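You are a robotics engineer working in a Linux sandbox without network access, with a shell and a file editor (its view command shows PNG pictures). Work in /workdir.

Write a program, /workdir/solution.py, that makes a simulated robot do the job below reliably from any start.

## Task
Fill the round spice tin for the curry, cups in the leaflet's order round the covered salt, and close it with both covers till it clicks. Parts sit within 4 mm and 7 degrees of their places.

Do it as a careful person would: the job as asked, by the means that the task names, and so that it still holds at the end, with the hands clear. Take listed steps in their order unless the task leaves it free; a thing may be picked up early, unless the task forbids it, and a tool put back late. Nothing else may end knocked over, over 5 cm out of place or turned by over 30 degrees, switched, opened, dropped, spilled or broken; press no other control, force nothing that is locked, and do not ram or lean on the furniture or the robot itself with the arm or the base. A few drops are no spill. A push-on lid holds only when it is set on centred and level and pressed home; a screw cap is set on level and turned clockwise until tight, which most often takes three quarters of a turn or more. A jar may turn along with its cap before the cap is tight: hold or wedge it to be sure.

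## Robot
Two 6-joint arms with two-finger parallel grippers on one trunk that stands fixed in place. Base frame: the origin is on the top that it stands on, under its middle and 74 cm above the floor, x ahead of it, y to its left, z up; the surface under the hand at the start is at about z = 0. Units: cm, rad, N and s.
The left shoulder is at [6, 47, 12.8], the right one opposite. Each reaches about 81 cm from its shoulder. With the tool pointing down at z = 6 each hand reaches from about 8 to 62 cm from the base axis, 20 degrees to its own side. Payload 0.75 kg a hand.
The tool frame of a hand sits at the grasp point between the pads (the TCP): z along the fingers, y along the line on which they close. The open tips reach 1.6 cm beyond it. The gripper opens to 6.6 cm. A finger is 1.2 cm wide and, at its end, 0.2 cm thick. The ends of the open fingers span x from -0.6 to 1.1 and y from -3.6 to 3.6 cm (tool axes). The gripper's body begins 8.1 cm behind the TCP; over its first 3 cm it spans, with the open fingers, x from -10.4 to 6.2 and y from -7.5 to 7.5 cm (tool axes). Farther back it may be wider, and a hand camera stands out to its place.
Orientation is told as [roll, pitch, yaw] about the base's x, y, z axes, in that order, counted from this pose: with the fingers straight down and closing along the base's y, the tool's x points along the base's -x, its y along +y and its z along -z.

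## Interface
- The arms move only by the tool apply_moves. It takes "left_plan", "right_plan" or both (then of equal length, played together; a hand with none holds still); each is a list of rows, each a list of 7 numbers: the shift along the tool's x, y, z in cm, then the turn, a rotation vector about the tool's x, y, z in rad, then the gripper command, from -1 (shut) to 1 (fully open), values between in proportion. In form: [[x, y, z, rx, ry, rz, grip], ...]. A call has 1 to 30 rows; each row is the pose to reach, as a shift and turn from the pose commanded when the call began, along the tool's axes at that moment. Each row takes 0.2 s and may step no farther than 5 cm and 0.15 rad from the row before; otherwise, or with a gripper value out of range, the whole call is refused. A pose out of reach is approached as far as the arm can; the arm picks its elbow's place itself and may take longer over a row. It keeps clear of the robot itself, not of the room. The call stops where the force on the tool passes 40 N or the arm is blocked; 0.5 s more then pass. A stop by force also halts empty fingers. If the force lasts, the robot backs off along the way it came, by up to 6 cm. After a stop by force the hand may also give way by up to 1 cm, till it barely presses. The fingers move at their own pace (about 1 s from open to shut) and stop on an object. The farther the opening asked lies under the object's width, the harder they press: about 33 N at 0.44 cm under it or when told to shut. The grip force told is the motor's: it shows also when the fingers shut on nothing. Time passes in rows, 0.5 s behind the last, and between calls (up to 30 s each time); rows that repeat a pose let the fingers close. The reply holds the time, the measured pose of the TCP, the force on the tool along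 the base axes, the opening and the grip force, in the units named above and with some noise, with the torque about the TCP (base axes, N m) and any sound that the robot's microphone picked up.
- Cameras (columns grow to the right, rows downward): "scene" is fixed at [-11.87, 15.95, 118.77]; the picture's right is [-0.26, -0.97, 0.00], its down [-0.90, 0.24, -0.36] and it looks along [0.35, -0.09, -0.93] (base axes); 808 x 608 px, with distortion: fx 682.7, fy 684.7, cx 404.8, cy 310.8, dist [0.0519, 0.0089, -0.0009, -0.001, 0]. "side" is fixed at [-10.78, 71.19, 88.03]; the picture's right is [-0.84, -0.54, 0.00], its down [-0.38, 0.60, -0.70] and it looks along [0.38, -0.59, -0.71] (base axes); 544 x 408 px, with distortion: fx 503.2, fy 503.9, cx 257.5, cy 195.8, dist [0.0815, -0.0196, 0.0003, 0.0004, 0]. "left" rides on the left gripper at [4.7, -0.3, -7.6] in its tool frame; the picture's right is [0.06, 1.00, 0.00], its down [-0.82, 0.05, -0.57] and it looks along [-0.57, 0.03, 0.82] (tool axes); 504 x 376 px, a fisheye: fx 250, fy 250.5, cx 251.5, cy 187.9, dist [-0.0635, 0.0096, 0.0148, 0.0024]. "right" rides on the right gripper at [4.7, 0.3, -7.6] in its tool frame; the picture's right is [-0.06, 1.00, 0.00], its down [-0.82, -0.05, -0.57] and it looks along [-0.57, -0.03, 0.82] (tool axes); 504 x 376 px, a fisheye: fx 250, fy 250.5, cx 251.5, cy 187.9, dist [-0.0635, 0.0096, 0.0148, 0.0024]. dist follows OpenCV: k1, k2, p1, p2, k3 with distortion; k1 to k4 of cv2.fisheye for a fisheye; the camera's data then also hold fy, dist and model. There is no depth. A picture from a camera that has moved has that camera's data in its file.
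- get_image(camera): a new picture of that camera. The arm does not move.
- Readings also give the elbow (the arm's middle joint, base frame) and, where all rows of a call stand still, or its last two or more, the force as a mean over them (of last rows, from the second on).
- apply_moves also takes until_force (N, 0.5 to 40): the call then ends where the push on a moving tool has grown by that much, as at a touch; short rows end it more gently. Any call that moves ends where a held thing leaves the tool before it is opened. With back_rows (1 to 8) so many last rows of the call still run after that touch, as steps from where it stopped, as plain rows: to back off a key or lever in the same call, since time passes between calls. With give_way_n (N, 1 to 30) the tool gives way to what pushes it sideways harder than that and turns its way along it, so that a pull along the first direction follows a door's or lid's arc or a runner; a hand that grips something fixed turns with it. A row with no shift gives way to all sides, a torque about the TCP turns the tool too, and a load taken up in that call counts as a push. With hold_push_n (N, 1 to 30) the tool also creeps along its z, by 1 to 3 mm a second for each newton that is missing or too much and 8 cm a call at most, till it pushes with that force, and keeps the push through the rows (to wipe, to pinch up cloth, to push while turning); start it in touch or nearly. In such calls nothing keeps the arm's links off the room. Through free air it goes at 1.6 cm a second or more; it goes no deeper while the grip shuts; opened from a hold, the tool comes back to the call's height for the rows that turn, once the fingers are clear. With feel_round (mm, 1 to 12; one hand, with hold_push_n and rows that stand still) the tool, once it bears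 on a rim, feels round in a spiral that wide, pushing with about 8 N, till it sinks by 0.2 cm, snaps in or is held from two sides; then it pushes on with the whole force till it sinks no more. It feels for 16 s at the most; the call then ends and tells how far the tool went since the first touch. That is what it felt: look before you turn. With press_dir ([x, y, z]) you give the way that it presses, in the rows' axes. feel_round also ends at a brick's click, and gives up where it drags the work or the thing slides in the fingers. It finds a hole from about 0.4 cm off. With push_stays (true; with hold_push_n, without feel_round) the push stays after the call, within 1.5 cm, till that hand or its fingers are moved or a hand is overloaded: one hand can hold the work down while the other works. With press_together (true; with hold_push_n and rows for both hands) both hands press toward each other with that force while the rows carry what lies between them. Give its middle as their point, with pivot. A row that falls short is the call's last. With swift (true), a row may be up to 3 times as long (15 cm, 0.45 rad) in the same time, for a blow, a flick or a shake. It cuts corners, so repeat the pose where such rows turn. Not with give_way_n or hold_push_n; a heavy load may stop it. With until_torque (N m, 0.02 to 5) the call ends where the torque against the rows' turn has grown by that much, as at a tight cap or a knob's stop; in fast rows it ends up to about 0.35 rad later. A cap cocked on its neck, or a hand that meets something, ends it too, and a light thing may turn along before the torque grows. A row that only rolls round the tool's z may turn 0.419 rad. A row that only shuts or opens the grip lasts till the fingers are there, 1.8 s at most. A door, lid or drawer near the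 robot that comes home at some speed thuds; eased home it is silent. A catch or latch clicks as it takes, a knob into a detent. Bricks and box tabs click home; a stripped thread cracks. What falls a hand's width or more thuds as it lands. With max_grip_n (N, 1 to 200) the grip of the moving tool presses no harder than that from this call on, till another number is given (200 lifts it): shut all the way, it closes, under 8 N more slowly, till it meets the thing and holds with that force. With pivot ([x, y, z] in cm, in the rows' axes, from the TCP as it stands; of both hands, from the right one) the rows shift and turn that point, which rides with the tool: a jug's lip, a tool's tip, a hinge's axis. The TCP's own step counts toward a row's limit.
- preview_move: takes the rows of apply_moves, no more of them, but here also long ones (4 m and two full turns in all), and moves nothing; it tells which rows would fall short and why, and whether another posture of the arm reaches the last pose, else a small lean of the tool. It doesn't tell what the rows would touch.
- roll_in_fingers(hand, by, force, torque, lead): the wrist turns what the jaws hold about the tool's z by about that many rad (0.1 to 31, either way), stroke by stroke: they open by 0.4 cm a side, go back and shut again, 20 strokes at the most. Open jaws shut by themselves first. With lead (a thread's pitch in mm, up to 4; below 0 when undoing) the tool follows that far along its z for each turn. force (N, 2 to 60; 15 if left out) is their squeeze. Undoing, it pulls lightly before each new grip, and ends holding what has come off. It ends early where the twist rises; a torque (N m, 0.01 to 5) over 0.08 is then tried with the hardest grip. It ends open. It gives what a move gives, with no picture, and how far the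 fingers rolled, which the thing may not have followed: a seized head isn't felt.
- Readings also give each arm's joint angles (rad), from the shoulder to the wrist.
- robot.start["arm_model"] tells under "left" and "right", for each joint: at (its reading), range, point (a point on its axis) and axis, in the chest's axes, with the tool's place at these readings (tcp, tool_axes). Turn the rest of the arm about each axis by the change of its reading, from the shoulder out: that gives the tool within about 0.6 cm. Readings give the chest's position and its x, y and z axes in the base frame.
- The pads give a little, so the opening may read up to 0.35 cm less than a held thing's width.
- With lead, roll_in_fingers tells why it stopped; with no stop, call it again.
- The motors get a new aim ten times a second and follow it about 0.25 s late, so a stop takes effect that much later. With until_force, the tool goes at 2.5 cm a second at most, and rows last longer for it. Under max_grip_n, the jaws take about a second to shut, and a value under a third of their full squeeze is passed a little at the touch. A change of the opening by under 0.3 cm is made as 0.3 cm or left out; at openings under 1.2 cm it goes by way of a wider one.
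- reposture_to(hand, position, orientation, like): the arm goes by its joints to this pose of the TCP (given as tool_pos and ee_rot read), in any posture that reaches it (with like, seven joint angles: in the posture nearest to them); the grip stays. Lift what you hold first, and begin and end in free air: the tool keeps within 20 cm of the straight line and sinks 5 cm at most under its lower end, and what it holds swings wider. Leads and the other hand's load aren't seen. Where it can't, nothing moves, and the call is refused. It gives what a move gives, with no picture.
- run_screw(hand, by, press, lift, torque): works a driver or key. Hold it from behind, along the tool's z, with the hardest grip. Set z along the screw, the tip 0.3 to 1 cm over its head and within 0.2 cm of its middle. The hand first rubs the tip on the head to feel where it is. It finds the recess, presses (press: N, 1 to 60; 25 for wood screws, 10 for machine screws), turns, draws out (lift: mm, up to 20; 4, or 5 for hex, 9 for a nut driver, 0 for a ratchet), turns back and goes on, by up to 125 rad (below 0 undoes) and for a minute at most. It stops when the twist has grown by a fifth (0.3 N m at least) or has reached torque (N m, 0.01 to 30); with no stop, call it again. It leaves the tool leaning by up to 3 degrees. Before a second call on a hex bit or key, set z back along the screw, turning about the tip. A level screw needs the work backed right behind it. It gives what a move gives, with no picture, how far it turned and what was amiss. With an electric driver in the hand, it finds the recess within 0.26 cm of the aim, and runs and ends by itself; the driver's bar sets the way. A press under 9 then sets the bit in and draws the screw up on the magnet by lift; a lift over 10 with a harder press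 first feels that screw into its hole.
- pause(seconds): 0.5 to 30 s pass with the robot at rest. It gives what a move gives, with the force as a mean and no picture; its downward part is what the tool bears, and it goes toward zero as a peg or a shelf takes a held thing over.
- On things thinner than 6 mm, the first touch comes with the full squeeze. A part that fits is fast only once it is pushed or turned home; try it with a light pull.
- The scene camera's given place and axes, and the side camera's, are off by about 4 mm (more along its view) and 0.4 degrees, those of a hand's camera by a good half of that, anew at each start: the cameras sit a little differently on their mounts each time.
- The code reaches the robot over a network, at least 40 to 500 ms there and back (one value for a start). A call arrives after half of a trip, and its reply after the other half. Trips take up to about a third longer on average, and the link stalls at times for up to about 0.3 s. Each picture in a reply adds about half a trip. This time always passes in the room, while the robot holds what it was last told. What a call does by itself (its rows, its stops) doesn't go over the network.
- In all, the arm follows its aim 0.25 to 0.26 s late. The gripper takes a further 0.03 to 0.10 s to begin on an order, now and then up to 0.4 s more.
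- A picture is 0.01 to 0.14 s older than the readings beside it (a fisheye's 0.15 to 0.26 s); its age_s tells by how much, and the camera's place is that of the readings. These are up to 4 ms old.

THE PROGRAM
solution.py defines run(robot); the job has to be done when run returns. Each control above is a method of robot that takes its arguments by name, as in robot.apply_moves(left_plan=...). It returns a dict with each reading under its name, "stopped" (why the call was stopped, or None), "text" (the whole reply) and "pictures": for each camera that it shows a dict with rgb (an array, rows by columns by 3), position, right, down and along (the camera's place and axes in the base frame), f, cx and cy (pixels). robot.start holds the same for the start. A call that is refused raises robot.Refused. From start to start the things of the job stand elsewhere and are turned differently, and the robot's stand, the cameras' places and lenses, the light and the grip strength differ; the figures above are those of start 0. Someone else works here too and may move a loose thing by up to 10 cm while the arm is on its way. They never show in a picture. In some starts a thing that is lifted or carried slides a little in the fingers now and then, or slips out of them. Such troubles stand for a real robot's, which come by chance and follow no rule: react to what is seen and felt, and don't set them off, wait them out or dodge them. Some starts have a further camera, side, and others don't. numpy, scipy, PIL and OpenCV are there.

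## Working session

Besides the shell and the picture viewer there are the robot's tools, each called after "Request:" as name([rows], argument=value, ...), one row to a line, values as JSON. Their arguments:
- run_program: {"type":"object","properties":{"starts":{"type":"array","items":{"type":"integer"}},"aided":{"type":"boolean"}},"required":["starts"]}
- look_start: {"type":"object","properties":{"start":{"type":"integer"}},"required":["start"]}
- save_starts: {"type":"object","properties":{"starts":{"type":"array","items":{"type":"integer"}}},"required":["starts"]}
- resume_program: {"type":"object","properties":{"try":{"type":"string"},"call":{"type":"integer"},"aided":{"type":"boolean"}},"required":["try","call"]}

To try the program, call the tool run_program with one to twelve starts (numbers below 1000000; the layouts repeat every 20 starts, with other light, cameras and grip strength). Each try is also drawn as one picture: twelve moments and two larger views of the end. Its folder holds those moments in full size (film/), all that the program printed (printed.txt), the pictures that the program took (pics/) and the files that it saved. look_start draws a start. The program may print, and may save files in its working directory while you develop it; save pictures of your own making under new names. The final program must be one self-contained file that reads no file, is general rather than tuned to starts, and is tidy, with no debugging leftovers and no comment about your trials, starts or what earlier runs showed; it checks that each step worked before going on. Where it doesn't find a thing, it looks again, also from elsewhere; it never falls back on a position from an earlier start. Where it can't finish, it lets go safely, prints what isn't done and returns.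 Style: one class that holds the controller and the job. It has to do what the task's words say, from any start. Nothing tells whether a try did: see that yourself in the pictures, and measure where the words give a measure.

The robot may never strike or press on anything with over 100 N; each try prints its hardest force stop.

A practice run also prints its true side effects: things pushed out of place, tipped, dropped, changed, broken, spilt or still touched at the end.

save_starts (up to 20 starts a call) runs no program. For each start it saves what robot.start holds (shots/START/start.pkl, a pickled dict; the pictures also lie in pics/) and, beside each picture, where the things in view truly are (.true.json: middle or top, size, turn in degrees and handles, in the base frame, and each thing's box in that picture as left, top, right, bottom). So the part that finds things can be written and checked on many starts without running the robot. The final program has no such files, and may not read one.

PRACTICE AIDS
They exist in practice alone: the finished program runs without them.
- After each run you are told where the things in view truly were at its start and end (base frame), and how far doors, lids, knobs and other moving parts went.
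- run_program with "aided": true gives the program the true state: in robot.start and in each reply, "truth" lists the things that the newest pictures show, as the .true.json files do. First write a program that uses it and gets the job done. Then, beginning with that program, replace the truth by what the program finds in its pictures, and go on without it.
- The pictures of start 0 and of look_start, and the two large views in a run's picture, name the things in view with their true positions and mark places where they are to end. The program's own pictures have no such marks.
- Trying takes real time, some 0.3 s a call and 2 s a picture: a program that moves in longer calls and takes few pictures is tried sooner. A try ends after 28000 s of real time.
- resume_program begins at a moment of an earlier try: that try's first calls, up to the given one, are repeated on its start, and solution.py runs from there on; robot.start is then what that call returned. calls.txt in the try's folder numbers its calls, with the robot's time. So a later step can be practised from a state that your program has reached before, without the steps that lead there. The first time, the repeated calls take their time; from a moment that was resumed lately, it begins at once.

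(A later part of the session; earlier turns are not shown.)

```bash
cd /workdir; cat src/1_head.py src/2_model.py
```

```text
"""Fill the spice tin as its leaflet shows and close it with its covers.

Every part is round, so all measuring is done by fitting known circles to edges in the pictures.
One Kalman filter holds the places of the parts and the errors of the arms and cameras.
Lengths are in cm, angles in rad, and poses are true poses in the base frame unless named "read".
"""
from itertools import product
from types import SimpleNamespace as Record

import cv2
import numpy as np
from scipy.ndimage import gaussian_filter1d
from scipy.optimize import least_squares, linear_sum_assignment
from scipy.spatial.transform import Rotation

HANDS = ("left", "right")
UP = np.array([0.0, 0.0, 1.0])
POINTING_DOWN = np.diag([-1.0, 1.0, -1.0])

# The parts. "ring" is the radius and height of the circle that shows best in pictures.
TIN, SALT, SALT_COVER, FLAT_COVER, DOME = "tin", "salt", "salt cover", "flat cover", "domed cover"
CUPS = (SALT, "curry leaf", "chilli powder", "mustard seed", "turmeric", "cumin", "split gram")
CUP = Record(radius=2.8, body=3.4, height=3.4, ring=(2.745, 3.37), edge="rim", width=5.55, grasp=2.2)
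SHAPES = {name: CUP for name in CUPS}
SHAPES[TIN] = Record(radius=10.2, body=6.6, height=6.6, ring=(10.1, 6.53), edge="ridge")
SHAPES[SALT_COVER] = Record(radius=2.8, body=0.6, height=1.9, ring=(2.82, 0.55), edge="outline", width=1.3, grasp=0.95)
SHAPES[FLAT_COVER] = Record(radius=9.8, body=0.4, height=1.7, ring=(9.78, 0.35), edge="outline", width=1.75, grasp=0.8)
SHAPES[DOME] = Record(radius=10.6, body=2.3, height=4.3, ring=(10.45, 1.1), edge="outline", width=2.9, grasp=2.9)
SEAT_PITCH, SEAT_RADIUS, SEAT_HEIGHT, TIN_FLOOR = 6.3, 3.07, 1.2, 0.4
TIN_BORE, LEDGE_RADIUS, LEDGE_TOP = 10.05, 9.55, 5.4
RESTING_HEIGHT = {**dict.fromkeys(CUPS, TIN_FLOOR), SALT_COVER: 3.3, FLAT_COVER: 5.75, DOME: 5.8}
ENTRY_HEIGHT = {**dict.fromkeys(CUPS, 1.3), SALT_COVER: 3.8, FLAT_COVER: 6.7, DOME: 6.7}

# The leaflet: a leaning card with a ring of coloured discs, placed by the middle of its lower edge.
LEAFLET = Record(lean=0.548, half_width=21.0, height=26.5, depth=19.5, centre=(7.35, 14.3), pitch=8.18, disc=3.85)

# Colours as log(red, green, blue) relative to the table top.
CUP_COLOURS = {
    SALT: (0.8, 0.53, 0.31), "curry leaf": (-0.55, -0.54, -1.2), "chilli powder": (0.57, -0.82, -1.23),
    "mustard seed": (-0.75, -1.13, -1.36), "turmeric": (0.86, 0.26, -1.52), "cumin": (-0.02, -0.53, -1.07),
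    "split gram": (0.66, 0.33, -0.12)}
DISC_COLOURS = {
    SALT: (1.05, 0.78, 0.57), "curry leaf": (-0.04, 0.03, -0.72), "chilli powder": (0.82, -0.54, -0.94),
    "mustard seed": (-0.33, -0.72, -0.92), "turmeric": (1.0, 0.5, -1.15), "cumin": (0.54, 0.0, -0.63),
    "split gram": (0.99, 0.67, 0.31)}
STEEL_HUE = (0.27, 0.0, -0.28)

# The hand, in the tool frame.
TIP = np.array([0.33, -0.07, 1.6])
FULLY_OPEN = 6.6
JOINTS = [0, 1, 3, 4, 5, 6]
WRIST, REACH = 20.0, 59.8
CARRY_HEIGHT = 8.4
GRIP_FORCE = 20
LEANS = np.radians([0, 5, -5, 10, -10, 15, 20, 25, 30, 35, 40])
SHIFTS = (0, 0.25, -0.2, 0.5)
RELAY_COST = 1.2
FRICTION_LAG = np.array([0.0015, 0.007, 0.005, 0.001, 0.002, 0.002])
LAG_BY_REACH = np.array([0, 0.0002, 0, 0, 0, 0])


class Trouble(Exception):
    """A step did not work."""


def wrap(angle):
    return (angle + np.pi) % (2 * np.pi) - np.pi


def turn(vector):
    """Rotation matrix of a rotation vector."""
    return cv2.Rodrigues(np.array(vector, float))[0]


def turn_vector(matrix):
    return Rotation.from_matrix(matrix).as_rotvec()


def level(angle):
    """Level unit vector with this bearing."""
    return np.array([np.cos(angle), np.sin(angle), 0.0])


def bearing(vector):
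    return np.arctan2(vector[1], vector[0])


def tool_axes(heading, lean):
    """Tool axes whose camera faces `heading`, with the fingers leaning that way by `lean`."""
    return turn(heading * UP) @ turn([0, -lean, 0]) @ POINTING_DOWN


def heading_of(axes):
    return bearing(np.cross(axes[:, 1], UP))


def blend(start, goal, share):
    """The pose that lies this share of the way between two poses."""
    return start[0] + share * (goal[0] - start[0]), turn(share * turn_vector(goal[1] @ start[1].T)) @ start[1]


def distance(start, goal):
    """Length of the way between two poses; a radian counts as 25 cm."""
    return max(np.linalg.norm(goal[0] - start[0]), 25 * np.linalg.norm(turn_vector(goal[1] @ start[1].T)))


def eased(length, pace):
    """Shares of a way, one for each row, that start and end gently."""
    count = int(np.ceil(length / pace)) + 2
    speeds = np.minimum(1, np.minimum(np.arange(1, count + 1), np.arange(count, 0, -1)) / 3)
    return np.cumsum(speeds) / speeds.sum()


def moved(pose, shift):
    return pose[0] + shift, pose[1]


def corner_gap(first, second):
    """Signed distance from a corner, given the signed distances from its two faces."""
    return np.hypot(np.maximum(first, 0), np.maximum(second, 0)) + np.minimum(np.maximum(first, second), 0)


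def circle(radius, height, count):
    angles = np.linspace(0, 2 * np.pi, count, endpoint=False)
    return np.c_[radius * np.cos(angles), radius * np.sin(angles), np.full(count, height)]


def box(xs, ys, zs):
    return np.stack(np.meshgrid(xs, ys, zs, indexing="ij"), -1).reshape(-1, 3).astype(float)


def finger_points(opening, side):
    """Points on the outer face of one finger, which is a wedge."""
    rows = []
    for back in (0, 0.4, 0.8, 1.2, 1.6, 2, 2.5, 3, 3.5, 4, 4.5, 5, 5.5, 6.2, 7, 9):
        half, thick = min(0.5 + 0.3 * back, 2.8), min(0.2 + 0.43 * back, 2.7)
        rows.append(TIP + box(np.linspace(-half, half, 5), [side * (opening / 2 + thick)], [-back]))
    return np.vstack(rows)


def hand_points(opening):
    """Points on the fingers, the gripper's body, its two camera housings and the wrist."""
    return np.vstack([
        finger_points(opening, -1), finger_points(opening, 1),
        box([-3.4, 0, 3.4], np.linspace(-7.7, 7.7, 9), [-7.7, -13]),
        box([4.3, 6.3], [-1.2, 0, 1.2], [-6.6, -9]),
        box([-6, -7.7, -9.4], [-2.4, 0, 2.4], [-8.1]), box([-11], [-2.4, 0, 2.4], [-10.5, -13]),
        box([-4, 4], [-4, 4], [-20])])


def to_pixels(view, local):
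    """Pixels of points that are given in the camera's own axes."""
    k = view.dist
    if view.fisheye:
        off = np.hypot(local[..., 0], local[..., 1]) + 1e-9
        angle = np.arctan2(off, local[..., 2])
        a2 = np.minimum(angle, 1.3) ** 2
        flat = local[..., :2] * (angle * (1 + a2 * (k[0] + a2 * (k[1] + a2 * (k[2] + a2 * k[3])))) / off)[..., None]
    else:
        flat = local[..., :2] / np.maximum(local[..., 2:], 1.0)
        x, y = flat[..., 0], flat[..., 1]
        r2 = x * x + y * y
        gain = 1 + r2 * (k[0] + r2 * (k[1] + r2 * k[4]))
        flat = np.stack([x * gain + 2 * k[2] * x * y + k[3] * (r2 + 2 * x * x),
                         y * gain + k[2] * (r2 + 2 * y * y) + 2 * k[3] * x * y], -1)
    return np.clip(flat * view.focal + view.centre, -4000, 4000)


def project(view, points):
    return to_pixels(view, (points - view.place) @ view.axes)


def sample(image, pixels, smooth=cv2.INTER_LINEAR):
    """Values of an image at an array of pixels; zero outside it."""
    grid = pixels.reshape(-1, pixels.shape[-2], 2).astype(np.float32)
    return cv2.remap(image, grid, None, smooth).reshape(pixels.shape[:-1] + image.shape[2:])


def outward_normals(pixels, inside, closed=True):
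    along = np.roll(pixels, -1, 0) - np.roll(pixels, 1, 0) if closed else np.gradient(pixels, axis=0)
    normals = np.c_[along[:, 1], -along[:, 0]]
    normals /= np.linalg.norm(normals, axis=1, keepdims=True) + 1e-9
    return normals if np.sum((pixels - inside) * normals) > 0 else -normals


def find_edges(view, pixels, normals, reach, kind, on_table=False):
    """Search along the normals for an edge. Returns the edge pixels and which of them are real.

    A "ridge" is a thin bright line, an "outline" is brighter inside, a "finger" is dark inside,
    and a "rim" is a ridge or else any change of colour.
    With on_table, the table has to show outside the edge and not inside it.
    """
    step = 0.25 if reach < 6 else 0.5
    margin = int(5 / step)
    offsets = np.arange(-int(reach / step) - margin, int(reach / step) + margin + 1) * step
    lines = pixels[:, None] + normals[:, None] * offsets[:, None]
    sideways = np.c_[-normals[:, 1], normals[:, 0]][:, None]

    def profile(image):
        return sum(sample(image, lines + sideways * k, cv2.INTER_CUBIC) for k in (-1, 0, 1)) / 3

    def shifted(values, by):
        return np.roll(values, -int(by / step), 1)

    values = profile({"outline": view.red, "finger": view.bright}.get(kind, view.white))
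    if kind in ("ridge", "rim"):
        strength = -gaussian_filter1d(values, 1 / step, order=2, truncate=5) / step ** 2 / 0.02
    else:
        strength = gaussian_filter1d(values, 0.7 / step, order=1) / step / (0.06 if kind == "finger" else -0.025)
    strength /= gaussian_filter1d(values, 1.5 / step) + 20
    if kind == "rim":
        change = np.linalg.norm(gaussian_filter1d(profile(view.colour), 0.6 / step, axis=1, order=1), axis=2) / step
        strength = np.maximum(strength, 1.6 * change / (change + 0.04))
    peaks = (strength >= np.roll(strength, 1, 1)) & (strength > np.roll(strength, -1, 1))
    if kind == "finger":
        peaks &= shifted(values, -3) < 0.62 * view.table.max()
    else:
        peaks &= sample(view.clear, lines, cv2.INTER_NEAREST) > 0
    if on_table:
        blue = profile(view.blue)
        peaks &= (shifted(blue, 3) > 0.4) & (shifted(blue, -2) < 0.4)
    score = np.where(peaks, np.minimum(strength, 4) * (1 - 0.3 * (offsets / reach) ** 2), 0)[:, margin:-margin]
    best, rows = score.argmax(1) + margin, np.arange(len(pixels))
    before, peak, after = (strength[rows, best + k] for k in (-1, 0, 1))
    fine = np.clip(0.5 * (before - after) / (before - 2 * peak + after - 1e-9), -1, 1)
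    return pixels + normals * (offsets[best] + step * fine)[:, None], score.max(1) > 0.8


def colour_distance(colours, reference):
    """Distance between log colours in which the hue counts for more than the brightness."""
    difference = colours - np.asarray(reference, np.float32)
    mean = difference.mean(-1, keepdims=True)
    return np.sqrt(((difference - mean) ** 2).sum(-1) + 0.12 * mean[..., 0] ** 2)


class SpiceTinJob:
    """The controller and the job."""

    def __init__(self, robot):
        self.robot = robot
        self.reading = robot.start
        self.fixed_cameras = [name for name in robot.start["pictures"] if name not in HANDS]
        self.state, self.covariance = np.zeros(0), np.zeros((0, 0))
        self.arms = {hand: self.make_arm(hand) for hand in HANDS}
        self.camera_slots = {name: self.add_state([0.5] * 3 + [0.006] * 3) for name in self.fixed_cameras}
        self.things = {name: Record(name=name, shape=shape, slot=self.add_state([1.0, 1.0]), z=0.0, where=None)
                       for name, shape in SHAPES.items()}
        self.leaflet = None
        self.seat_votes = 0
        self.seats = {}

    # ---- Arms and their errors

    def add_state(self, spreads):
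        """Add unknowns to the filter and return their indices."""
        first = len(self.state)
        self.state = np.r_[self.state, np.zeros(len(spreads))]
        self.covariance = np.pad(self.covariance, (0, len(spreads)))
        slot = np.arange(first, len(self.state))
        self.covariance[slot, slot] = np.square(spreads)
        return slot

    def make_arm(self, hand):
        start = self.robot.start
        model, chest, picture = start["arm_model"][hand], np.array(start["chest position"]), start["pictures"][hand]
        place, axes = self.read_pose(hand)
        points = np.array(model["point"])[JOINTS] + chest
        arm = Record(
            hand=hand, zero=np.array(model["at"])[JOINTS], limits=np.array(model["range"])[JOINTS], points=points,
            directions=np.array(model["axis"])[JOINTS], shoulder=points[1], tcp=np.array(model["tcp"]) + chest,
            tool=Rotation.from_matrix(np.array(model["tool_axes"]).T).as_matrix(),
            lens=axes.T @ (picture["position"] - place), lens_axes=axes.T @ self.picture_axes(picture),
            lens_error=np.zeros(3), command=(place, axes), grip=1.0, bias=np.zeros(6), play=np.zeros(6),
            last_seen=None, held=None,
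            joint_slot=self.add_state(np.radians([1.3, 1.1, 1.1, 3.0, 2.2, 1.2])),
            base_slot=self.add_state([0.25] * 3), lens_slot=self.add_state([0.08] * 3 + [0.003] * 3),
            local_slot=self.add_state([0.1] * 3 + [0.004] * 3))
        # The joints' errors largely cancel at the fingertips.
        block = np.ix_(arm.joint_slot, arm.joint_slot)
        moves = self.forward(arm, arm.zero)[2][:3]
        self.covariance[block] = np.linalg.inv(np.linalg.inv(self.covariance[block]) + moves.T @ moves / 0.7 ** 2)
        return arm

    def read_pose(self, hand):
        axes = Rotation.from_euler("xyz", self.reading[hand + "_ee_rot"]).as_matrix() @ POINTING_DOWN
        return np.array(self.reading[hand + "_tool_pos"]), axes

    def read_joints(self, arm):
        return np.array(self.reading[arm.hand + "_joint angles"])[JOINTS]

    def opening(self, arm):
        return self.reading[arm.hand + "_opening"]

    @staticmethod
    def forward(arm, joints):
        """Place, axes and Jacobian of the tool, and the points of the joints."""
        axes, shift, points, directions = np.eye(3), np.zeros(3), [], []
        for point, direction, angle in zip(arm.points, arm.directions, joints - arm.zero):
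            points.append(axes @ point + shift)
            directions.append(axes @ direction)
            axes = axes @ turn(direction * angle)
            shift = points[-1] - axes @ point
        place, points, directions = axes @ arm.tcp + shift, np.array(points), np.array(directions)
        return place, axes @ arm.tool, np.vstack([np.cross(directions, place - points).T, directions.T]), points

    def inverse(self, arm, place, axes, joints):
        """Joint angles near `joints` that give this pose, or None."""
        weights = np.array([1, 1, 1, 20, 20, 20])
        for _ in range(40):
            at, at_axes, jacobian, _ = self.forward(arm, joints)
            error = np.r_[place - at, turn_vector(axes @ at_axes.T)] * weights
            if np.abs(error).max() < 2e-3:
                return joints
            jacobian = jacobian * weights[:, None]
            step = np.linalg.solve(jacobian.T @ jacobian + 0.01 * np.eye(6), jacobian.T @ error)
            joints = joints + step * min(1, 0.3 / np.abs(step).max())
        return None

    def corrected(self, arm, place, axes, joints, state):
        """The true pose that belongs to a read one."""
        read = self.forward(arm, joints)
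        true = self.forward(arm, joints + state[arm.joint_slot])
        local = state[arm.local_slot]
        return (place + true[0] - read[0] + state[arm.base_slot] + local[:3],
                turn(local[3:]) @ true[1] @ read[1].T @ axes)

    def tool_pose(self, arm):
< truncated lines 328-473 >
...e[thing.slot, thing.slot] = spread ** 2

    def standing(self):
        return [thing for thing in self.things.values() if thing.where in ("table", "tin")]

    def in_sight(self, view, points, owner=None):
        """Which points show in the picture, hidden neither by the robot nor by another part."""
        seen, heights = sample(view.clear, project(view, points), cv2.INTER_NEAREST) > 0, points[..., 2:]
        for other in self.standing():
            top, radius = other.z + other.shape.body, other.shape.radius
            if other is owner or top < heights.max() + 0.1:
                continue
            start = points[..., :2] - self.state[other.slot]
            ray = (view.place - points)[..., :2] * (top - heights) / (view.place[2] - heights)
            share = np.clip(-(start * ray).sum(-1) / ((ray * ray).sum(-1) + 1e-9), 0, 1)
            crosses = np.linalg.norm(start + ray * share[..., None], axis=-1) < radius + 0.1
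            if other.name == TIN:
                crosses &= np.linalg.norm([start, start + ray], axis=-1).max(0) > radius - 0.5
            seen &= ~crosses
        return seen

    def fit_map(self, view, things):
        """Fit the filter's unknowns to the rings of these parts in one picture.

        Returns the state, its covariance and, for each part in view, the share of its ring that fits.
        """
        size = len(self.state)
        prior = np.zeros((size + len(things),) * 2)
        prior[:size, :size] = np.linalg.inv(self.covariance)
        prior[size:, size:] = np.eye(len(things)) / 0.3 ** 2
        change, covariance, reaches, shares = np.zeros(len(prior)), self.covariance, {}, {}
        camera = self.camera_jacobian(view, self.state)
        for _ in range(7):
            state = self.state + change[:size]
            view.place, view.axes = self.camera_pose(view, state)
            rows, misses, weights, scales = [], [], [], []
            for index, thing in enumerate(things):
                count = 120 if thing.shape.radius > 5 else 48
                points = self.place_of(thing, state) + circle(*thing.shape.ring, count)
                pixels, seen = project(view, points), self.in_sight(view, points, thing)
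                shares.pop(thing.name, None)
                if seen.sum() < count / 5 or np.ptp(pixels, axis=0).min() < 16:
                    continue
                normals = outward_normals(pixels, pixels.mean(0))[seen]
                points, pixels = points[seen], pixels[seen]
                slope = np.stack([((project(view, points + 0.01 * axis) - pixels) * normals).sum(1) / 0.01
                                  for axis in np.eye(3)], 1)
                row = np.zeros((len(points), len(prior)))
                row[:, :size] = -np.c_[slope, np.cross(points - view.place, slope)] @ camera
                row[:, thing.slot] = slope[:, :2]
                spread = np.sqrt(((row[:, :size] @ covariance) * row[:, :size]).sum(1).max())
                reach = min(max(3 * spread + 1.5, 0.55 * reaches.get(thing.name, 0), 2), 26)
                if reach > 0.8 * np.ptp(pixels, axis=0).max():
                    continue
                reaches[thing.name] = reach
                edges, found = find_edges(view, pixels, normals, reach, thing.shape.edge, thing.where == "table")
                row[:, size + index] = 1
                miss = ((edges - pixels) * normals).sum(1) - change[size + index]
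                noise = 0.4 + 0.025 * np.linalg.norm(slope, axis=1).mean()
                shares[thing.name] = np.mean(found & (np.abs(miss) < 0.4 + 1.3 * noise))
                rows.append(row[found])
                misses.append(miss[found] + row[found] @ change)
                weights.append(np.full(found.sum(), 16 / count / noise ** 2))
                scales.append(np.full(found.sum(), max(0.6, reach / 4)))
            if not rows:
                break
            rows, misses, weights, scales = (np.concatenate(part) for part in (rows, misses, weights, scales))
            for attempt in range(5):
                trust = weights / (1 + ((misses - rows @ change) / scales / (1 if attempt else 3)) ** 2)
                information = prior + rows.T @ (rows * trust[:, None])
                change = np.linalg.solve(information, rows.T @ (misses * trust))
            covariance = np.linalg.inv(information)[:size, :size]
        return self.state + change[:size], (covariance + covariance.T) / 2, shares

    def measure(self, view):
        """Update the filter from a picture. Returns the names seen in their places and those missed there."""
        things, missed = self.standing(), set()
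        for thing in things:
            self.covariance[thing.slot, thing.slot] += 0.01 ** 2
        while True:
            state, covariance, shares = self.fit_map(view, things)
            poor = {name for name, share in shares.items() if share < 0.45}
            if not poor:
                break
            worst = min(shares.values())
            missed |= {name for name in poor if shares[name] < worst + 0.15}
            things = [thing for thing in things if thing.name not in missed]
        self.state, self.covariance = state, covariance
        view.place, view.axes = self.camera_pose(view, state)
        return set(shares), missed

    def measure_held(self, view):
        """Follow how the held part sits in the fingers. Returns whether its ring shows there."""
        arm = view.arm
        held, shape = arm.held, arm.held.thing.shape
        ring = held.offset + circle(*shape.ring, 160) @ held.axes.T - TIP

        def pixels_of(change):
            return to_pixels(view, self.tool_to_camera(arm, TIP + change[:3] + ring @ turn(change[3:6]).T))

        def misses(change):
            return (((pixels_of(change) - edges) * normals).sum(1) + change[6])[found]

        def errors(change):
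            return np.r_[misses(change) / np.sqrt(1 + np.abs(misses(change)) / reach * 4) / 5, change / spreads]

        for reaches, freedom in (((4, 3), 1), ((24, 16, 10, 6, 4, 3), 6)):
            change, spreads = np.zeros(7), np.r_[freedom * np.array([0.08, 0.04, 0.08, 0.012, 0.012, 0.012]), 0.7]
            for reach in reaches:
                pixels = pixels_of(change)
                normals = outward_normals(pixels, pixels.mean(0))
                shown = sample(view.clear, pixels, cv2.INTER_NEAREST) > 0
                edges, found = find_edges(view, pixels, normals, reach, "rim")
                found &= shown
                change = least_squares(errors, change).x
            held.share = np.sum(np.abs(misses(change)) < 1.8) / max(shown.sum(), 1)
            if held.share > 0.7:
                held.offset = TIP + change[:3] + turn(change[3:6]) @ (held.offset - TIP)
                held.axes = turn(change[3:6]) @ held.axes
                held.slid = freedom > 1
                return True
        return False

    def find_discs(self, view, shape):
        """Places on the table where a round thing of this shape shows against the blue top."""
        cell = 0.2 if shape.radius < 5 else 0.4
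        xs, ys = np.arange(-22, 84, cell), np.arange(-84, 84, cell)
        pixels = project(view, box(xs, ys, [shape.ring[1]])).reshape(len(xs), len(ys), 2)
        clear = sample(view.clear, pixels, cv2.INTER_NEAREST).astype(np.float32)
        table = np.clip(sample(view.blue, pixels) * 2.5 - 0.5, 0, 1) * clear
        span = int((shape.radius + 2) / cell)
        distance = cell * np.hypot(*np.mgrid[-span:span + 1, -span:span + 1]) - shape.radius
        gap = 0.25 if shape.radius < 5 else 0.5

        def table_share(low, high):
            kernel = ((distance > low) & (distance < high)).astype(np.float32)
            kernel /= kernel.sum()
            shown = cv2.filter2D(clear, -1, kernel)
            return cv2.filter2D(table, -1, kernel) / np.maximum(shown, 0.01), shown

        (outside, shown), (edge, _) = table_share(gap, 3 * gap), table_share(-3 * gap, -gap / 2)
        inside, shown_inside = table_share(-shape.radius, -gap)
        score = (outside - edge - inside) * (np.minimum(shown, shown_inside) > 0.6)
        peaks = np.argwhere((score > 0.6) & (score == cv2.dilate(score, np.ones((span, span), np.uint8))))
        return [(float(score[i, j]), np.array([xs[i], ys[j], 0.0])) for i, j in peaks]

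    @staticmethod
    def colours_on(view, centre, radii, count=24):
        """Colours that show on some level circles round a point."""
        pixels = project(view, centre + np.vstack([circle(radius, 0, count) for radius in radii]))
        return sample(view.colour, pixels)[sample(view.clear, pixels, cv2.INTER_NEAREST) > 0]

    def identify(self, view, place, name):
        """Whether the round thing at this place has the colours of that part."""
        shape = SHAPES[name]
        body = self.colours_on(view, place + 0.85 * shape.body * UP, np.array([0.45, 0.55, 0.65]) * shape.radius)
        if len(body) < 30:
            return False
        body = np.median(body, axis=0)
        if shape is CUP:
            middle = self.colours_on(view, place + 2.9 * UP, np.arange(0.3, 1.9, 0.3)).mean(1)
            knob = name in (SALT, "split gram") and np.percentile(middle, 3) < np.median(middle) - 0.45
            nearest = min(CUP_COLOURS, key=lambda spice: colour_distance(body, CUP_COLOURS[spice]))
            return nearest == name and colour_distance(body, CUP_COLOURS[name]) < 0.4 and not knob
        if colour_distance(body - body.mean(), STEEL_HUE) > 0.2 or body.mean() < -0.45:
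            return False
        if name == TIN:
            floor = [self.colours_on(view, place + 5.6 * UP, [radius], 48).mean(1) for radius in range(3, 8)]
            return np.percentile(np.abs(np.diff(np.concatenate(floor))), 70) > 0.062
        knob = self.colours_on(view, place + (shape.height - 0.4) * UP, [0.1 * shape.width, 0.25 * shape.width])
        if len(knob) < 24:
            return False
        knob = np.median(knob, axis=0) - body
        if name == FLAT_COVER:
            return knob[0] - knob[2] > 0.45
        return knob.mean() < (-0.7 if name == DOME else -0.3)

    def discover(self, view, names):
        """Look for these parts anywhere on the table in one picture. Maps and returns those that are found."""
        discs, found = {}, set()
        for name in names:
            thing, shape = self.things[name], SHAPES[name]
            others = [other for other in self.standing() if other.where == "table"
                      and (other.name not in names or other.name in found)]
            if shape.ring not in discs:
                discs[shape.ring] = sorted(self.find_discs(view, shape), key=lambda disc: -disc[0])
            for _, place in discs[shape.ring]:
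                if any(np.linalg.norm(place - self.place_of(other)) < max(shape.radius, other.shape.radius)
                       for other in others) or not self.identify(view, place, name):
                    continue
                before = self.state.copy(), self.covariance.copy(), thing.where, thing.z
                self.put_in_map(thing, place, "table", 0.8)
                state, covariance, shares = self.fit_map(view, [thing])
                if shares.get(name, 0) > 0.55:
                    self.state, self.covariance = state, covariance
                    found.add(name)
                    break
                self.state, self.covariance, thing.where, thing.z = before
            view.place, view.axes = self.camera_pose(view, self.state)
        return found

    def read_leaflet(self, view):
        """Find the leaflet and read the spices clockwise from its top. Returns whether that worked."""
        names = list(DISC_COLOURS)
        distances = np.stack([colour_distance(view.colour, DISC_COLOURS[name]) for name in names], -1)
        likeness = np.exp(-(distances / 0.4) ** 2) * view.clear[..., None]
        slope = np.array([np.sin(LEAFLET.lean), 0, np.cos(LEAFLET.lean)])
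        face = np.array([slope, [0, -1, 0], [0, 0, 0]])
        discs = np.vstack([np.zeros(3), circle(LEAFLET.pitch, 0, 6)]) + [LEAFLET.centre[1], -LEAFLET.centre[0], 0]
        spots = (discs[:, None] + circle(0.85 * LEAFLET.disc, 0, 8)) @ face

        def match(poses):
            cos, sin = np.cos(poses[:, 2, None, None]), np.sin(poses[:, 2, None, None])
            points = np.stack(np.broadcast_arrays(poses[:, 0, None, None] + cos * spots[..., 0] - sin * spots[..., 1],
                                                  poses[:, 1, None, None] + sin * spots[..., 0] + cos * spots[..., 1],
                                                  spots[..., 2]), -1)
            pixels = project(view, points).reshape(len(poses), -1, 2)
            return np.stack([sample(likeness[..., k].copy(), pixels).reshape(len(poses), 7, -1).mean(2)
                             for k in range(len(names))], -1)

        def best_of(poses):
            return poses[match(poses).max(1).sum(1).argmax()]

        pose = best_of(np.array([best_of(box(np.arange(35, 85, 1.5), np.arange(-40, 40, 1.5), [yaw]))
                                 for yaw in np.arange(-0.6, 0.61, 0.15)]))
        for step in (0.6, 0.25):
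            pose = best_of(pose + step * box(range(-3, 4), range(-3, 4), 0.08 * np.arange(-3, 4)))
        table = match(pose[None])[0]
        slots, spices = linear_sum_assignment(-table)
        if names[spices[0]] != SALT or table[slots, spices].min() < 0.3:
            return False
        self.leaflet = Record(place=np.r_[pose[:2], 0], yaw=pose[2], order=[names[k] for k in spices[1:]])
        return True

    def seat_pattern(self, view):
        """How well the rims of the six outer seats show for each half degree that the tin may be turned."""
        steps = np.linspace(-10, 10, 201)
        points = self.place_of(self.things[TIN]) + box(steps, steps, [SEAT_HEIGHT]).reshape(201, 201, 3)
        shown = self.in_sight(view, points)
        shade = np.log(np.maximum(sample(view.white, project(view, points), cv2.INTER_CUBIC), 0) + 20)
        sharp = cv2.GaussianBlur(shade, (0, 0), 0.65)
        along_x, along_y = np.gradient(sharp)
        edges = (along_x + 1j * along_y) ** 2 / (along_x ** 2 + along_y ** 2 + 0.02 ** 2)
        ridges = np.clip((sharp - cv2.GaussianBlur(shade, (0, 0), 1.5)) / 0.04, -1, 1)
        features = np.float32(np.dstack([edges.real, edges.imag, ridges, shown]) * shown[..., None])
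        rays, centres = circle(1, 0, 48), circle(SEAT_PITCH, 0, 720)[:, None]

        def on_rims(radius):
            return sample(features, 100 + 10 * (centres + radius * rays)[..., 1::-1])

        band, crest = np.mean([on_rims(radius) for radius in np.arange(2.55, 3.4, 0.1)], 0), on_rims(SEAT_RADIUS)
        radial = (rays[:, 0] + 1j * rays[:, 1]) ** 2
        score = band[..., 0] * radial.real + band[..., 1] * radial.imag + crest[..., 2]
        counts = band[..., 3].reshape(6, 120, -1).sum((0, 2))
        return score.reshape(6, 120, -1).sum((0, 2)) / (counts + 30) * (counts.mean() / 288) ** 2
```

```bash
cd /workdir; sed -n 88,245p src/2_model.py
```

```text
        local = state[arm.local_slot]
        return (place + true[0] - read[0] + state[arm.base_slot] + local[:3],
                turn(local[3:]) @ true[1] @ read[1].T @ axes)

    def tool_pose(self, arm):
        return self.corrected(arm, *self.read_pose(arm.hand), self.read_joints(arm), self.state)

    def joints_for(self, arm, place, axes, near):
        """Joint readings at which the tool truly has this pose, or None."""
        error, local = self.state[arm.joint_slot], self.state[arm.local_slot]
        joints = self.inverse(arm, place - self.state[arm.base_slot] - local[:3], turn(-local[3:]) @ axes,
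                              near + error)
        return None if joints is None else joints - error

    # ---- Pictures

    @staticmethod
    def picture_axes(picture):
        return Rotation.from_matrix(np.array([picture["right"], picture["down"], picture["along"]]).T).as_matrix()

    def take(self, camera):
        return self.make_view(camera, self.robot.get_image(camera=camera)["pictures"][camera])

    def make_view(self, camera, picture):
        """A picture with its camera, and with the features that the finders use."""
        rgb = picture["rgb"].astype(np.float32)
        soft = cv2.GaussianBlur(rgb, (0, 0), 0.7)
        blue = (soft[..., 2] - soft[..., 0]) / (soft[..., 2] + soft[..., 0] + 20)
        table = np.median(soft[blue >= min(0.14, np.percentile(blue, 98))], axis=0)
        view = Record(
            camera=camera, arm=self.arms.get(camera), fisheye=picture["model"] == "fisheye", dist=picture["dist"],
            focal=np.array([picture["f"], picture["fy"]]), centre=np.array([picture["cx"], picture["cy"]]),
            read=(np.array(picture["position"]), self.picture_axes(picture)), table=table,
            red=rgb[..., 0].copy(), white=rgb.min(2), bright=rgb.max(2), colour=np.log((soft + 8) / (table + 8)),
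            blue=np.clip(blue / max((table[2] - table[0]) / (table[2] + table[0] + 20), 0.1), 0, 1))
        if view.arm:
            view.joints = self.read_joints(view.arm)
            self.loosen(view.arm, view.joints)
        view.place, view.axes = self.camera_pose(view, self.state)
        self.mask_robot(view)
        return view

    def loosen(self, arm, joints):
        """Forget an arm's local error as far as it has moved since its last picture."""
        if arm.last_seen is not None:
            keep = 0.97 * np.exp(-np.linalg.norm(joints - arm.last_seen))
            slot = arm.local_slot
            self.state[slot] *= keep
            self.covariance[slot] *= keep
            self.covariance[:, slot] *= keep
            self.covariance[slot, slot] += (1 - keep ** 2) * np.square([0.1] * 3 + [0.004] * 3)
        arm.last_seen = joints

    def camera_pose(self, view, state):
        place, axes = view.read
        arm = view.arm
        if arm is None:
            error = state[self.camera_slots[view.camera]]
            return place + error[:3], turn(error[3:]) @ axes
        axes = axes @ arm.lens_axes.T
        place, axes = self.corrected(arm, place - axes @ arm.lens, axes, view.joints, state)
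        error = state[arm.lens_slot]
        return place + axes @ (arm.lens + arm.lens_error + error[:3]), axes @ turn(error[3:]) @ arm.lens_axes

    def camera_jacobian(self, view, state):
        """How the camera shifts and turns with each unknown."""
        arm = view.arm
        slots = np.r_[arm.joint_slot, arm.base_slot, arm.lens_slot, arm.local_slot] if arm \
            else self.camera_slots[view.camera]
        place, axes = self.camera_pose(view, state)
        jacobian = np.zeros((6, len(state)))
        for index in slots:
            nudged = state.copy()
            nudged[index] += 1e-4
            moved, turned = self.camera_pose(view, nudged)
            jacobian[:, index] = np.r_[moved - place, turn_vector(turned @ axes.T)] / 1e-4
        return jacobian

    def tool_to_camera(self, arm, points):
        """Points of the tool frame in the axes of that hand's camera."""
        error = self.state[arm.lens_slot]
        return (points - arm.lens - arm.lens_error - error[:3]) @ turn(error[3:]) @ arm.lens_axes

    @staticmethod
    def mask(view, pixels):
        hull = cv2.convexHull(np.round(pixels).astype(np.int32))
        cv2.fillConvexPoly(view.clear, hull, 0)
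        cv2.polylines(view.clear, [hull], True, 0, 5)

    def mask_robot(self, view):
        """Mark the pixels that are inside the picture and not covered by the robot."""
        height, width = view.red.shape
        view.clear = np.pad(np.ones((height - 10, width - 10), np.uint8), 5)
        if view.arm:
            rows, columns = np.indices((height, width))
            view.clear[np.hypot(columns - view.centre[0], rows - view.centre[1]) > 1.02 * view.focal[0]] = 0
            for side in (-1, 1):
                outer = finger_points(self.opening(view.arm), side)
                inner = np.c_[outer[:, 0], np.full(len(outer), TIP[1] + side * self.opening(view.arm) / 2), outer[:, 2]]
                self.mask(view, to_pixels(view, self.tool_to_camera(view.arm, np.vstack([outer, inner]))))
            return
        cube = box([-1, 1], [-1, 1], [-1, 1])
        for arm in self.arms.values():
            place, axes = self.tool_pose(arm)
            joints = self.forward(arm, self.read_joints(arm))[3]
            self.mask(view, project(view, place + hand_points(self.opening(arm)) @ axes.T))
            for first, second in ((1, 2), (2, 4)):
                self.mask(view, project(view, np.vstack([joints[first] + 3 * cube, joints[second] + 3 * cube])))

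    def calibrate_lens(self, view):
        """Find where a hand's camera sits on its mount, from the outline of the open fingers."""
        arm, half = view.arm, self.opening(view.arm) / 2
        back, across = np.linspace(0.3, 3.6, 12), np.linspace(0.05, 0.6, 8)
        lines = []
        for side in (-1, 1):
            inside = np.array([0.3, side * half, 0.6])
            lines += [(np.c_[-0.143 - 0.304 * back, TIP[1] + side * (half + 0.07 * back), TIP[2] - back], inside),
                      (box(across, [TIP[1] + side * half], [TIP[2]]), inside),
                      (np.c_[0.8 + 0.2 * back, TIP[1] + side * (half + 0.377 + 0.43 * back), TIP[2] - back], inside)]
        points = np.vstack([line for line, _ in lines])

        def pixels_of(tool_points, error):
            return to_pixels(view, (tool_points - arm.lens - error) @ arm.lens_axes)

        def misses(error):
            return np.r_[((pixels_of(points, error) - edges) * normals).sum(1) * found, 1.2 * error]

        error = np.zeros(3)
        for reach in (18, 12, 6, 3, 2):
            normals = np.vstack([outward_normals(pixels_of(line, error), pixels_of(inside, error), closed=False)
                                 for line, inside in lines])
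            edges, found = find_edges(view, pixels_of(points, error), normals, reach, "finger")
            error = least_squares(misses, error, loss="cauchy", f_scale=max(0.4, reach / 4)).x
        if np.mean(found & (np.abs(misses(error)[:-3]) < 1)) < 0.75:
            return False
        arm.lens_error = error
        view.place, view.axes = self.camera_pose(view, self.state)
        self.mask_robot(view)
        return True

    # ---- Measuring the parts

    def place_of(self, thing, state=None):
        """The middle of a part's underside."""
        return np.r_[(self.state if state is None else state)[thing.slot], thing.z]

    def put_in_map(self, thing, place, where, spread):
        self.state[thing.slot], thing.z, thing.where = place[:2], place[2], where
        self.covariance[thing.slot] = 0
        self.covariance[:, thing.slot] = 0
        self.covariance[thing.slot, thing.slot] = spread ** 2

    def standing(self):
        return [thing for thing in self.things.values() if thing.where in ("table", "tin")]

    def in_sight(self, view, points, owner=None):
        """Which points show in the picture, hidden neither by the robot nor by another part."""
        seen, heights = sample(view.clear, project(view, points), cv2.INTER_NEAREST) > 0, points[..., 2:]
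```

```bash
cd /workdir; cat src/3_motion.py; cat dev/debug.py; cat dev/build.sh
```

```text
    # ---- Room to move

    def clearance(self, points, ignored=None, walk_in=True):
        """Least gap between each set of points and all that stands about. A set begins with a fingertip."""
        heights = points[..., 2]

        def off(centre):
            return np.linalg.norm(points[..., :2] - centre[:2], axis=-1)

        gaps = [np.where(heights < 0.3, heights, 99), corner_gap(off(np.zeros(2)) - 5.8, heights - 9), off(np.zeros(2)) - 3]
        for arm in self.arms.values():
            gaps += [corner_gap(off(arm.shoulder) - 11, heights - 2), corner_gap(off(arm.shoulder) - 6.5, heights - 18)]
        for thing in self.standing():
            if thing is ignored:
                continue
            shape, away, above = thing.shape, off(self.place_of(thing)), heights - thing.z
            gap = corner_gap(away - shape.radius, above - shape.body)
            if thing.name == TIN and walk_in:
                within = np.minimum(corner_gap(TIN_BORE - away, above - shape.body),
                                    corner_gap(LEDGE_RADIUS - away, above - LEDGE_TOP))
                gap = np.where(away[..., :1] < shape.radius, within, gap)
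            elif shape.height > shape.body:
                gap = np.minimum(gap, corner_gap(away - shape.width / 2, above - shape.height))
            gaps.append(gap)
        if self.leaflet:
            local = (points - self.leaflet.place) @ turn(self.leaflet.yaw * UP)
            in_front = local[..., 2] * np.sin(LEAFLET.lean) - local[..., 0] * np.cos(LEAFLET.lean)
            gaps.append(np.max([in_front, np.abs(local[..., 1]) - LEAFLET.half_width, heights - LEAFLET.height,
                                local[..., 0] - LEAFLET.depth], axis=0) - 1)
        return np.min(gaps, axis=(0, -1))

    def load_points(self, arm):
        """Points on the hand and on what it holds, in the tool frame."""
        if not arm.held:
            return hand_points(FULLY_OPEN)
        held, shape = arm.held, arm.held.thing.shape
        return np.vstack([hand_points(shape.width), held.offset + circle(shape.radius, 0, 36) @ held.axes.T])

    def posture(self, arm, pose, near=None):
        """Joint readings for a pose that is comfortably within reach, or None."""
        wrist = pose[0] - WRIST * pose[1][:, 2] - arm.shoulder
        if np.linalg.norm(wrist) > REACH + 0.5:
            return None
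        if near is None:
            first = bearing(arm.tcp - arm.shoulder)
            roll = wrap(heading_of(pose[1]) - bearing(wrist)) - wrap(heading_of(arm.tool) - first)
            near = arm.zero.copy()
            near[0] += np.sign(arm.directions[0, 2]) * wrap(bearing(wrist) - first)
            near[5] += np.sign(arm.directions[5, 2]) * roll
        joints = self.joints_for(arm, *pose, near)
        if joints is None or np.any(joints < arm.limits[:, 0] + 0.06) or np.any(joints > arm.limits[:, 1] - 0.06):
            return None
        return joints if joints[2] > 0.35 and joints[4] > 0.3 else None

    @staticmethod
    def sweep(arm, start, goal, pull, rise):
        """Poses from start to goal that swing round the shoulder, drawn in and raised on the way."""
        def polar(pose):
            ray, heading = pose[0] - arm.shoulder, heading_of(pose[1])
            azimuth = bearing(ray)
            roll = wrap(heading - bearing(ray - WRIST * pose[1][:, 2]))
            return np.r_[np.hypot(*ray[:2]), azimuth, pose[0][2], azimuth + roll + wrap(heading - azimuth - roll),
                         turn_vector(turn(-heading * UP) @ pose[1] @ POINTING_DOWN)]

        def pose_at(share):
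            radius, azimuth, height, heading, *tilt = first + share * (last - first)
            bulge = np.sqrt(max(np.sin(np.pi * share), 0))
            place = arm.shoulder * [1, 1, 0] + (radius - pull * bulge) * level(azimuth) + (height + rise * bulge) * UP
            return place, turn(heading * UP) @ turn(tilt) @ POINTING_DOWN

        first, last = polar(start), polar(goal)
        shares = (1 - np.cos(np.linspace(0, np.pi, 25))) / 2
        poses = [pose_at(share) for share in shares]
        lengths = np.cumsum([0] + [distance(*pair) + 1e-6 for pair in zip(poses, poses[1:])])
        pace = 2.6 if arm.held else 3.3
        return [pose_at(share) for share in np.interp(eased(lengths[-1], pace) * lengths[-1], lengths, shares)]

    # ---- Moving

    def send(self, arm, rows, **options):
        self.reading = self.robot.apply_moves(**{arm.hand + "_plan": np.array(rows).tolist()}, **options)

    def follow(self, arm, poses, rest=2, free=True, fine=False):
        """Lead the tool through these poses, a row each.

        Each joint is aimed past its goal by its friction, except in a fine correction.
        After a move in free air, what the joints fell short by is added to later aims.
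        """
        joints, aims = self.inverse(arm, *self.read_pose(arm.hand), self.read_joints(arm)), [arm.command]
        for pose in poses:
            wanted = self.joints_for(arm, *pose, joints)
            if wanted is None:
                raise Trouble(f"the {arm.hand} hand can't reach that far")
            if not fine:
                lag = FRICTION_LAG + LAG_BY_REACH * np.linalg.norm((pose[0] - arm.shoulder)[:2])
                arm.play = np.clip(arm.play + 6 * (wanted - joints), -lag, lag)
            joints = wanted
            last, aim = aims[-1], self.forward(arm, wanted + arm.bias + arm.play)[:2]
            count = int(distance(last, aim) / 3.7) + 1
            aims += [blend(last, aim, (k + 1) / count) for k in range(count)]
        aims = aims[1:] + [aims[-1]] * rest
        for first in range(0, len(aims), 30):
            self.aim(arm, aims[first:first + 30])
        if free:
            lag = wanted + arm.bias - self.inverse(arm, *self.read_pose(arm.hand), self.read_joints(arm))
            arm.bias = np.clip(lag, -0.04, 0.04)

    def aim(self, arm, aims):
        """Command these poses in one call, and check that it ran as asked."""
        place, axes = arm.command
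        self.send(arm, [np.r_[(at - place) @ axes, turn_vector(axes.T @ at_axes), arm.grip] for at, at_axes in aims])
        arm.command = aims[-1]
        if self.reading["stopped"] or "commanded pose is now" in self.reading["text"]:
            arm.command, arm.play, arm.bias = self.read_pose(arm.hand), np.zeros(6), np.zeros(6)
            raise Trouble(f"the {arm.hand} arm was stopped: {self.reading['stopped'] or 'out of reach'}")

    def glide(self, arm, goal, pace=1.5, **options):
        """Move straight to a pose."""
        start = self.tool_pose(arm)
        self.follow(arm, [blend(start, goal, share) for share in eased(distance(start, goal), pace)], **options)

    def centre(self, arm, goal, within):
        """Correct the tool's place till it is this near the goal across, and near enough in height."""
        for _ in range(8):
            place, axes = self.tool_pose(arm)
            miss = goal[0] - place
            if not -0.5 < miss[2] < 0.3 or distance((goal[0], axes), goal) > 0.6:
                self.glide(arm, goal)
            elif np.hypot(*miss[:2]) > within:
                self.follow(arm, [(place + miss * [1, 1, 0], axes)], fine=True)
            else:
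                return

    def travel(self, arm, goal):
        """Go to a pose over the top of all that stands about."""
        start, points = self.tool_pose(arm), self.load_points(arm)

        def gaps(poses):
            return self.clearance(np.array([place + points @ axes.T for place, axes in poses]))

        needed = min(1.2, gaps([start, goal]).min() - 0.3)
        for pull, rise in ((0, 0), (0, 2), (3, 2), (6, 3), (10, 4), (-4, 3), (15, 8), (-8, 8)):
            poses, joints = self.sweep(arm, start, goal, pull, rise), self.read_joints(arm)
            if gaps(poses).min() < needed:
                continue
            for pose in poses[1:]:
                joints = self.posture(arm, pose, joints)
                if joints is None:
                    break
            else:
                self.follow(arm, poses)
                return
        raise Trouble(f"the {arm.hand} arm has no free way")

    @staticmethod
    def grip_for(opening):
        return 2 * min(opening / FULLY_OPEN, 1) - 1

    def set_fingers(self, arm, opening, **options):
        arm.grip = self.grip_for(opening)
        self.send(arm, [[0] * 6 + [arm.grip]] * 3, **options)

    def rise(self, arm):
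        """Lift the hand and its load to the height at which they pass over all parts."""
        place, axes = self.tool_pose(arm)
        lift = (CARRY_HEIGHT - (place + self.load_points(arm) @ axes.T)[:, 2].min()) * UP
        if lift[2] < 0.8:
            return
        for pull in (0, 0.5, 1, 2, 4):
            goal = place + lift - pull * level(bearing(place - arm.shoulder)), axes
            if self.posture(arm, goal, self.read_joints(arm)) is not None:
                break
        self.glide(arm, goal, pace=1.2)

    def park(self, arm):
        side = np.sign(arm.shoulder[1])
        goal = arm.shoulder * [1, 1, 0] + 24 * level(0.2 * side) + 22 * UP, tool_axes(-0.3 * side, 0)
        if distance(self.tool_pose(arm), goal) > 4:
            self.travel(arm, goal)


# ======== practice only ========
import copy, pickle, traceback, time as _time
np.set_printoptions(precision=2, suppress=True, linewidth=220)
_NM = {'round spice tin': TIN, 'flat inner cover': FLAT_COVER}


class Recorder:
    def __init__(s, robot):
        s.robot, s.start, s.Refused, s.calls, s.n = robot, robot.start, getattr(robot, 'Refused', Exception), [], 0

    def __getattr__(s, name):
        def call(**kw):
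            r = getattr(s.robot, name)(**kw)
            s.n += 1
            k = dict(r)
            k['pictures'] = {c: {**p, 'rgb': cv2.imencode('.png', p['rgb'])[1]} for c, p in r.get('pictures', {}).items()}
            s.calls.append((name, kw, k)); s.last = r
            return r
        return call


class Debug(SpiceTinJob):
    out = []
    snaps = {}

    def note(s, t):
        s.log('TROUBLE', t); print('T', s.robot.n, t)

    def aim(s, arm, aims):
        super().aim(arm, aims)
        if getattr(s, 'pressing', 0): s.log('  press', s.held_place(arm) - s.target(arm.held.thing), 'F', s.reading[arm.hand + '_mean force'], 'cmd', arm.command[0] - s.read_pose(arm.hand)[0])

    def press(s, arm):
        s.pressing = 1
        try: return super().press(arm)
        finally: s.pressing = 0

    def log(s, *a):
        s.out.append(f'{s.robot.n:4d} {s.reading["time_s"]:6.1f} ' + ' '.join(str(x) for x in a))

    def send(s, arm, rows, **o):
        super().send(arm, rows, **o)
        ex = [l for l in s.reading['text'].split('\n') if not l.startswith(('left_', 'right_', 'chest', 'time_s', 'left joints', 'right joints'))]
        if ex or o: s.log('   TEXT', o, ex, s.reading['stopped'])

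    def follow(s, arm, poses, *a, **o):
        p0 = s.tool_pose(arm)[0]
        r = super().follow(arm, poses, *a, **o)
        p, R = s.tool_pose(arm); h = arm.hand
        s.log('  fine' if o.get('fine') else '  move', h[0], len(poses), 'by', poses[-1][0] - p0, 'err', p - poses[-1][0], np.degrees(turn_vector(R @ poses[-1][1].T)).round(1),
              'F', np.array(s.reading.get(h + '_mean force', s.reading[h + '_contact_force'])).round(0), 'op', s.opening(arm), 'b', (arm.bias * 1000).round().astype(int))
        return r

    def set_fingers(s, arm, opening, **o):
        p0 = s.tool_pose(arm)[0]
        super().set_fingers(arm, opening, **o)
        s.log('  fingers', round(opening, 2), '->', s.opening(arm), s.reading[arm.hand + '_grasp_force'], 'shift', s.tool_pose(arm)[0] - p0)

    def look(s, camera):
        arm = s.arms.get(camera)
        p0 = s.tool_pose(arm)[0] if arm else 0
        snap = copy.deepcopy({k: x for k, x in s.__dict__.items() if k not in ('robot', 'out', 'snaps', 'reading')})
        v = super().look(camera)
        s.snaps[s.robot.n] = snap
        t = ''
        T = s.robot.last.get('truth') or []
        T = T['things'] if isinstance(T, dict) else T
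        T = {_NM.get(x['name'], x['name'].replace(' cup', '')): x for x in T}
        if arm:
            p, R = s.tool_pose(arm); t = f'inn {p - p0}'
            if arm.held:
                h = arm.held; up = R @ h.axes[:, 2]
                t += f' HELD {h.share:.2f}{" SLID" * h.slid} off {h.offset} at {p + R @ h.offset} tilt {np.degrees(up[:2]).round(1)}'
                if h.thing.name in T:
                    x = T[h.thing.name]; t += f' true {x["centre"][:2]} {x["foot_top_z"]} {x["tilt"]}'
        s.log(' look', camera, len(v.seen), 'missed %s' % v.missed if v.missed else '', t)
        return v

    def pick(s, thing, way):
        s.log('PICK', thing.name, s.place_of(thing), way.arm.hand, 'cost %.1f lean %.0f shift %.2f head %.0f' % (way.cost, np.degrees(way.lean), way.shift, np.degrees(way.first)), 'RELAY %s' % way.spot if way.spot is not None else '')
        return super().pick(thing, way)

    def put(s, thing, way, *a):
        s.log('PUT', thing.name, s.target(thing), 'head %.0f' % np.degrees(way.last))
        r = super().put(thing, way, *a)
        s.log('DONE', thing.name, 'off', s.place_of(thing) - s.target(thing))
        return r


def run(robot):
    rec = Recorder(robot)
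    job = Debug(rec); job.out = []
    t0 = _time.process_time()
    try:
        job.work()
    except Exception:
        job.log(traceback.format_exc()); print(traceback.format_exc()[-500:])
    finally:
        print('calls', rec.n, 'time', job.reading['time_s'], 'cpu %.0f' % (_time.process_time() - t0))
        open('log.txt', 'w').write('\n'.join(job.out) + '\n')
        if type(robot).__name__ != 'Replay': pickle.dump((robot.start, rec.calls), open('rec.pkl', 'wb')); pickle.dump(job.snaps, open('snaps.pkl', 'wb'))
#!/bin/bash
# build.sh [extra files...]
cd /workdir; cat src/1_head.py > tmp/sol.py; echo >> tmp/sol.py; cat src/2_model.py src/3_motion.py src/4_job.py "$@" >> tmp/sol.py; python -c "import ast;ast.parse(open('tmp/sol.py').read())" && cp tmp/sol.py solution.py
```

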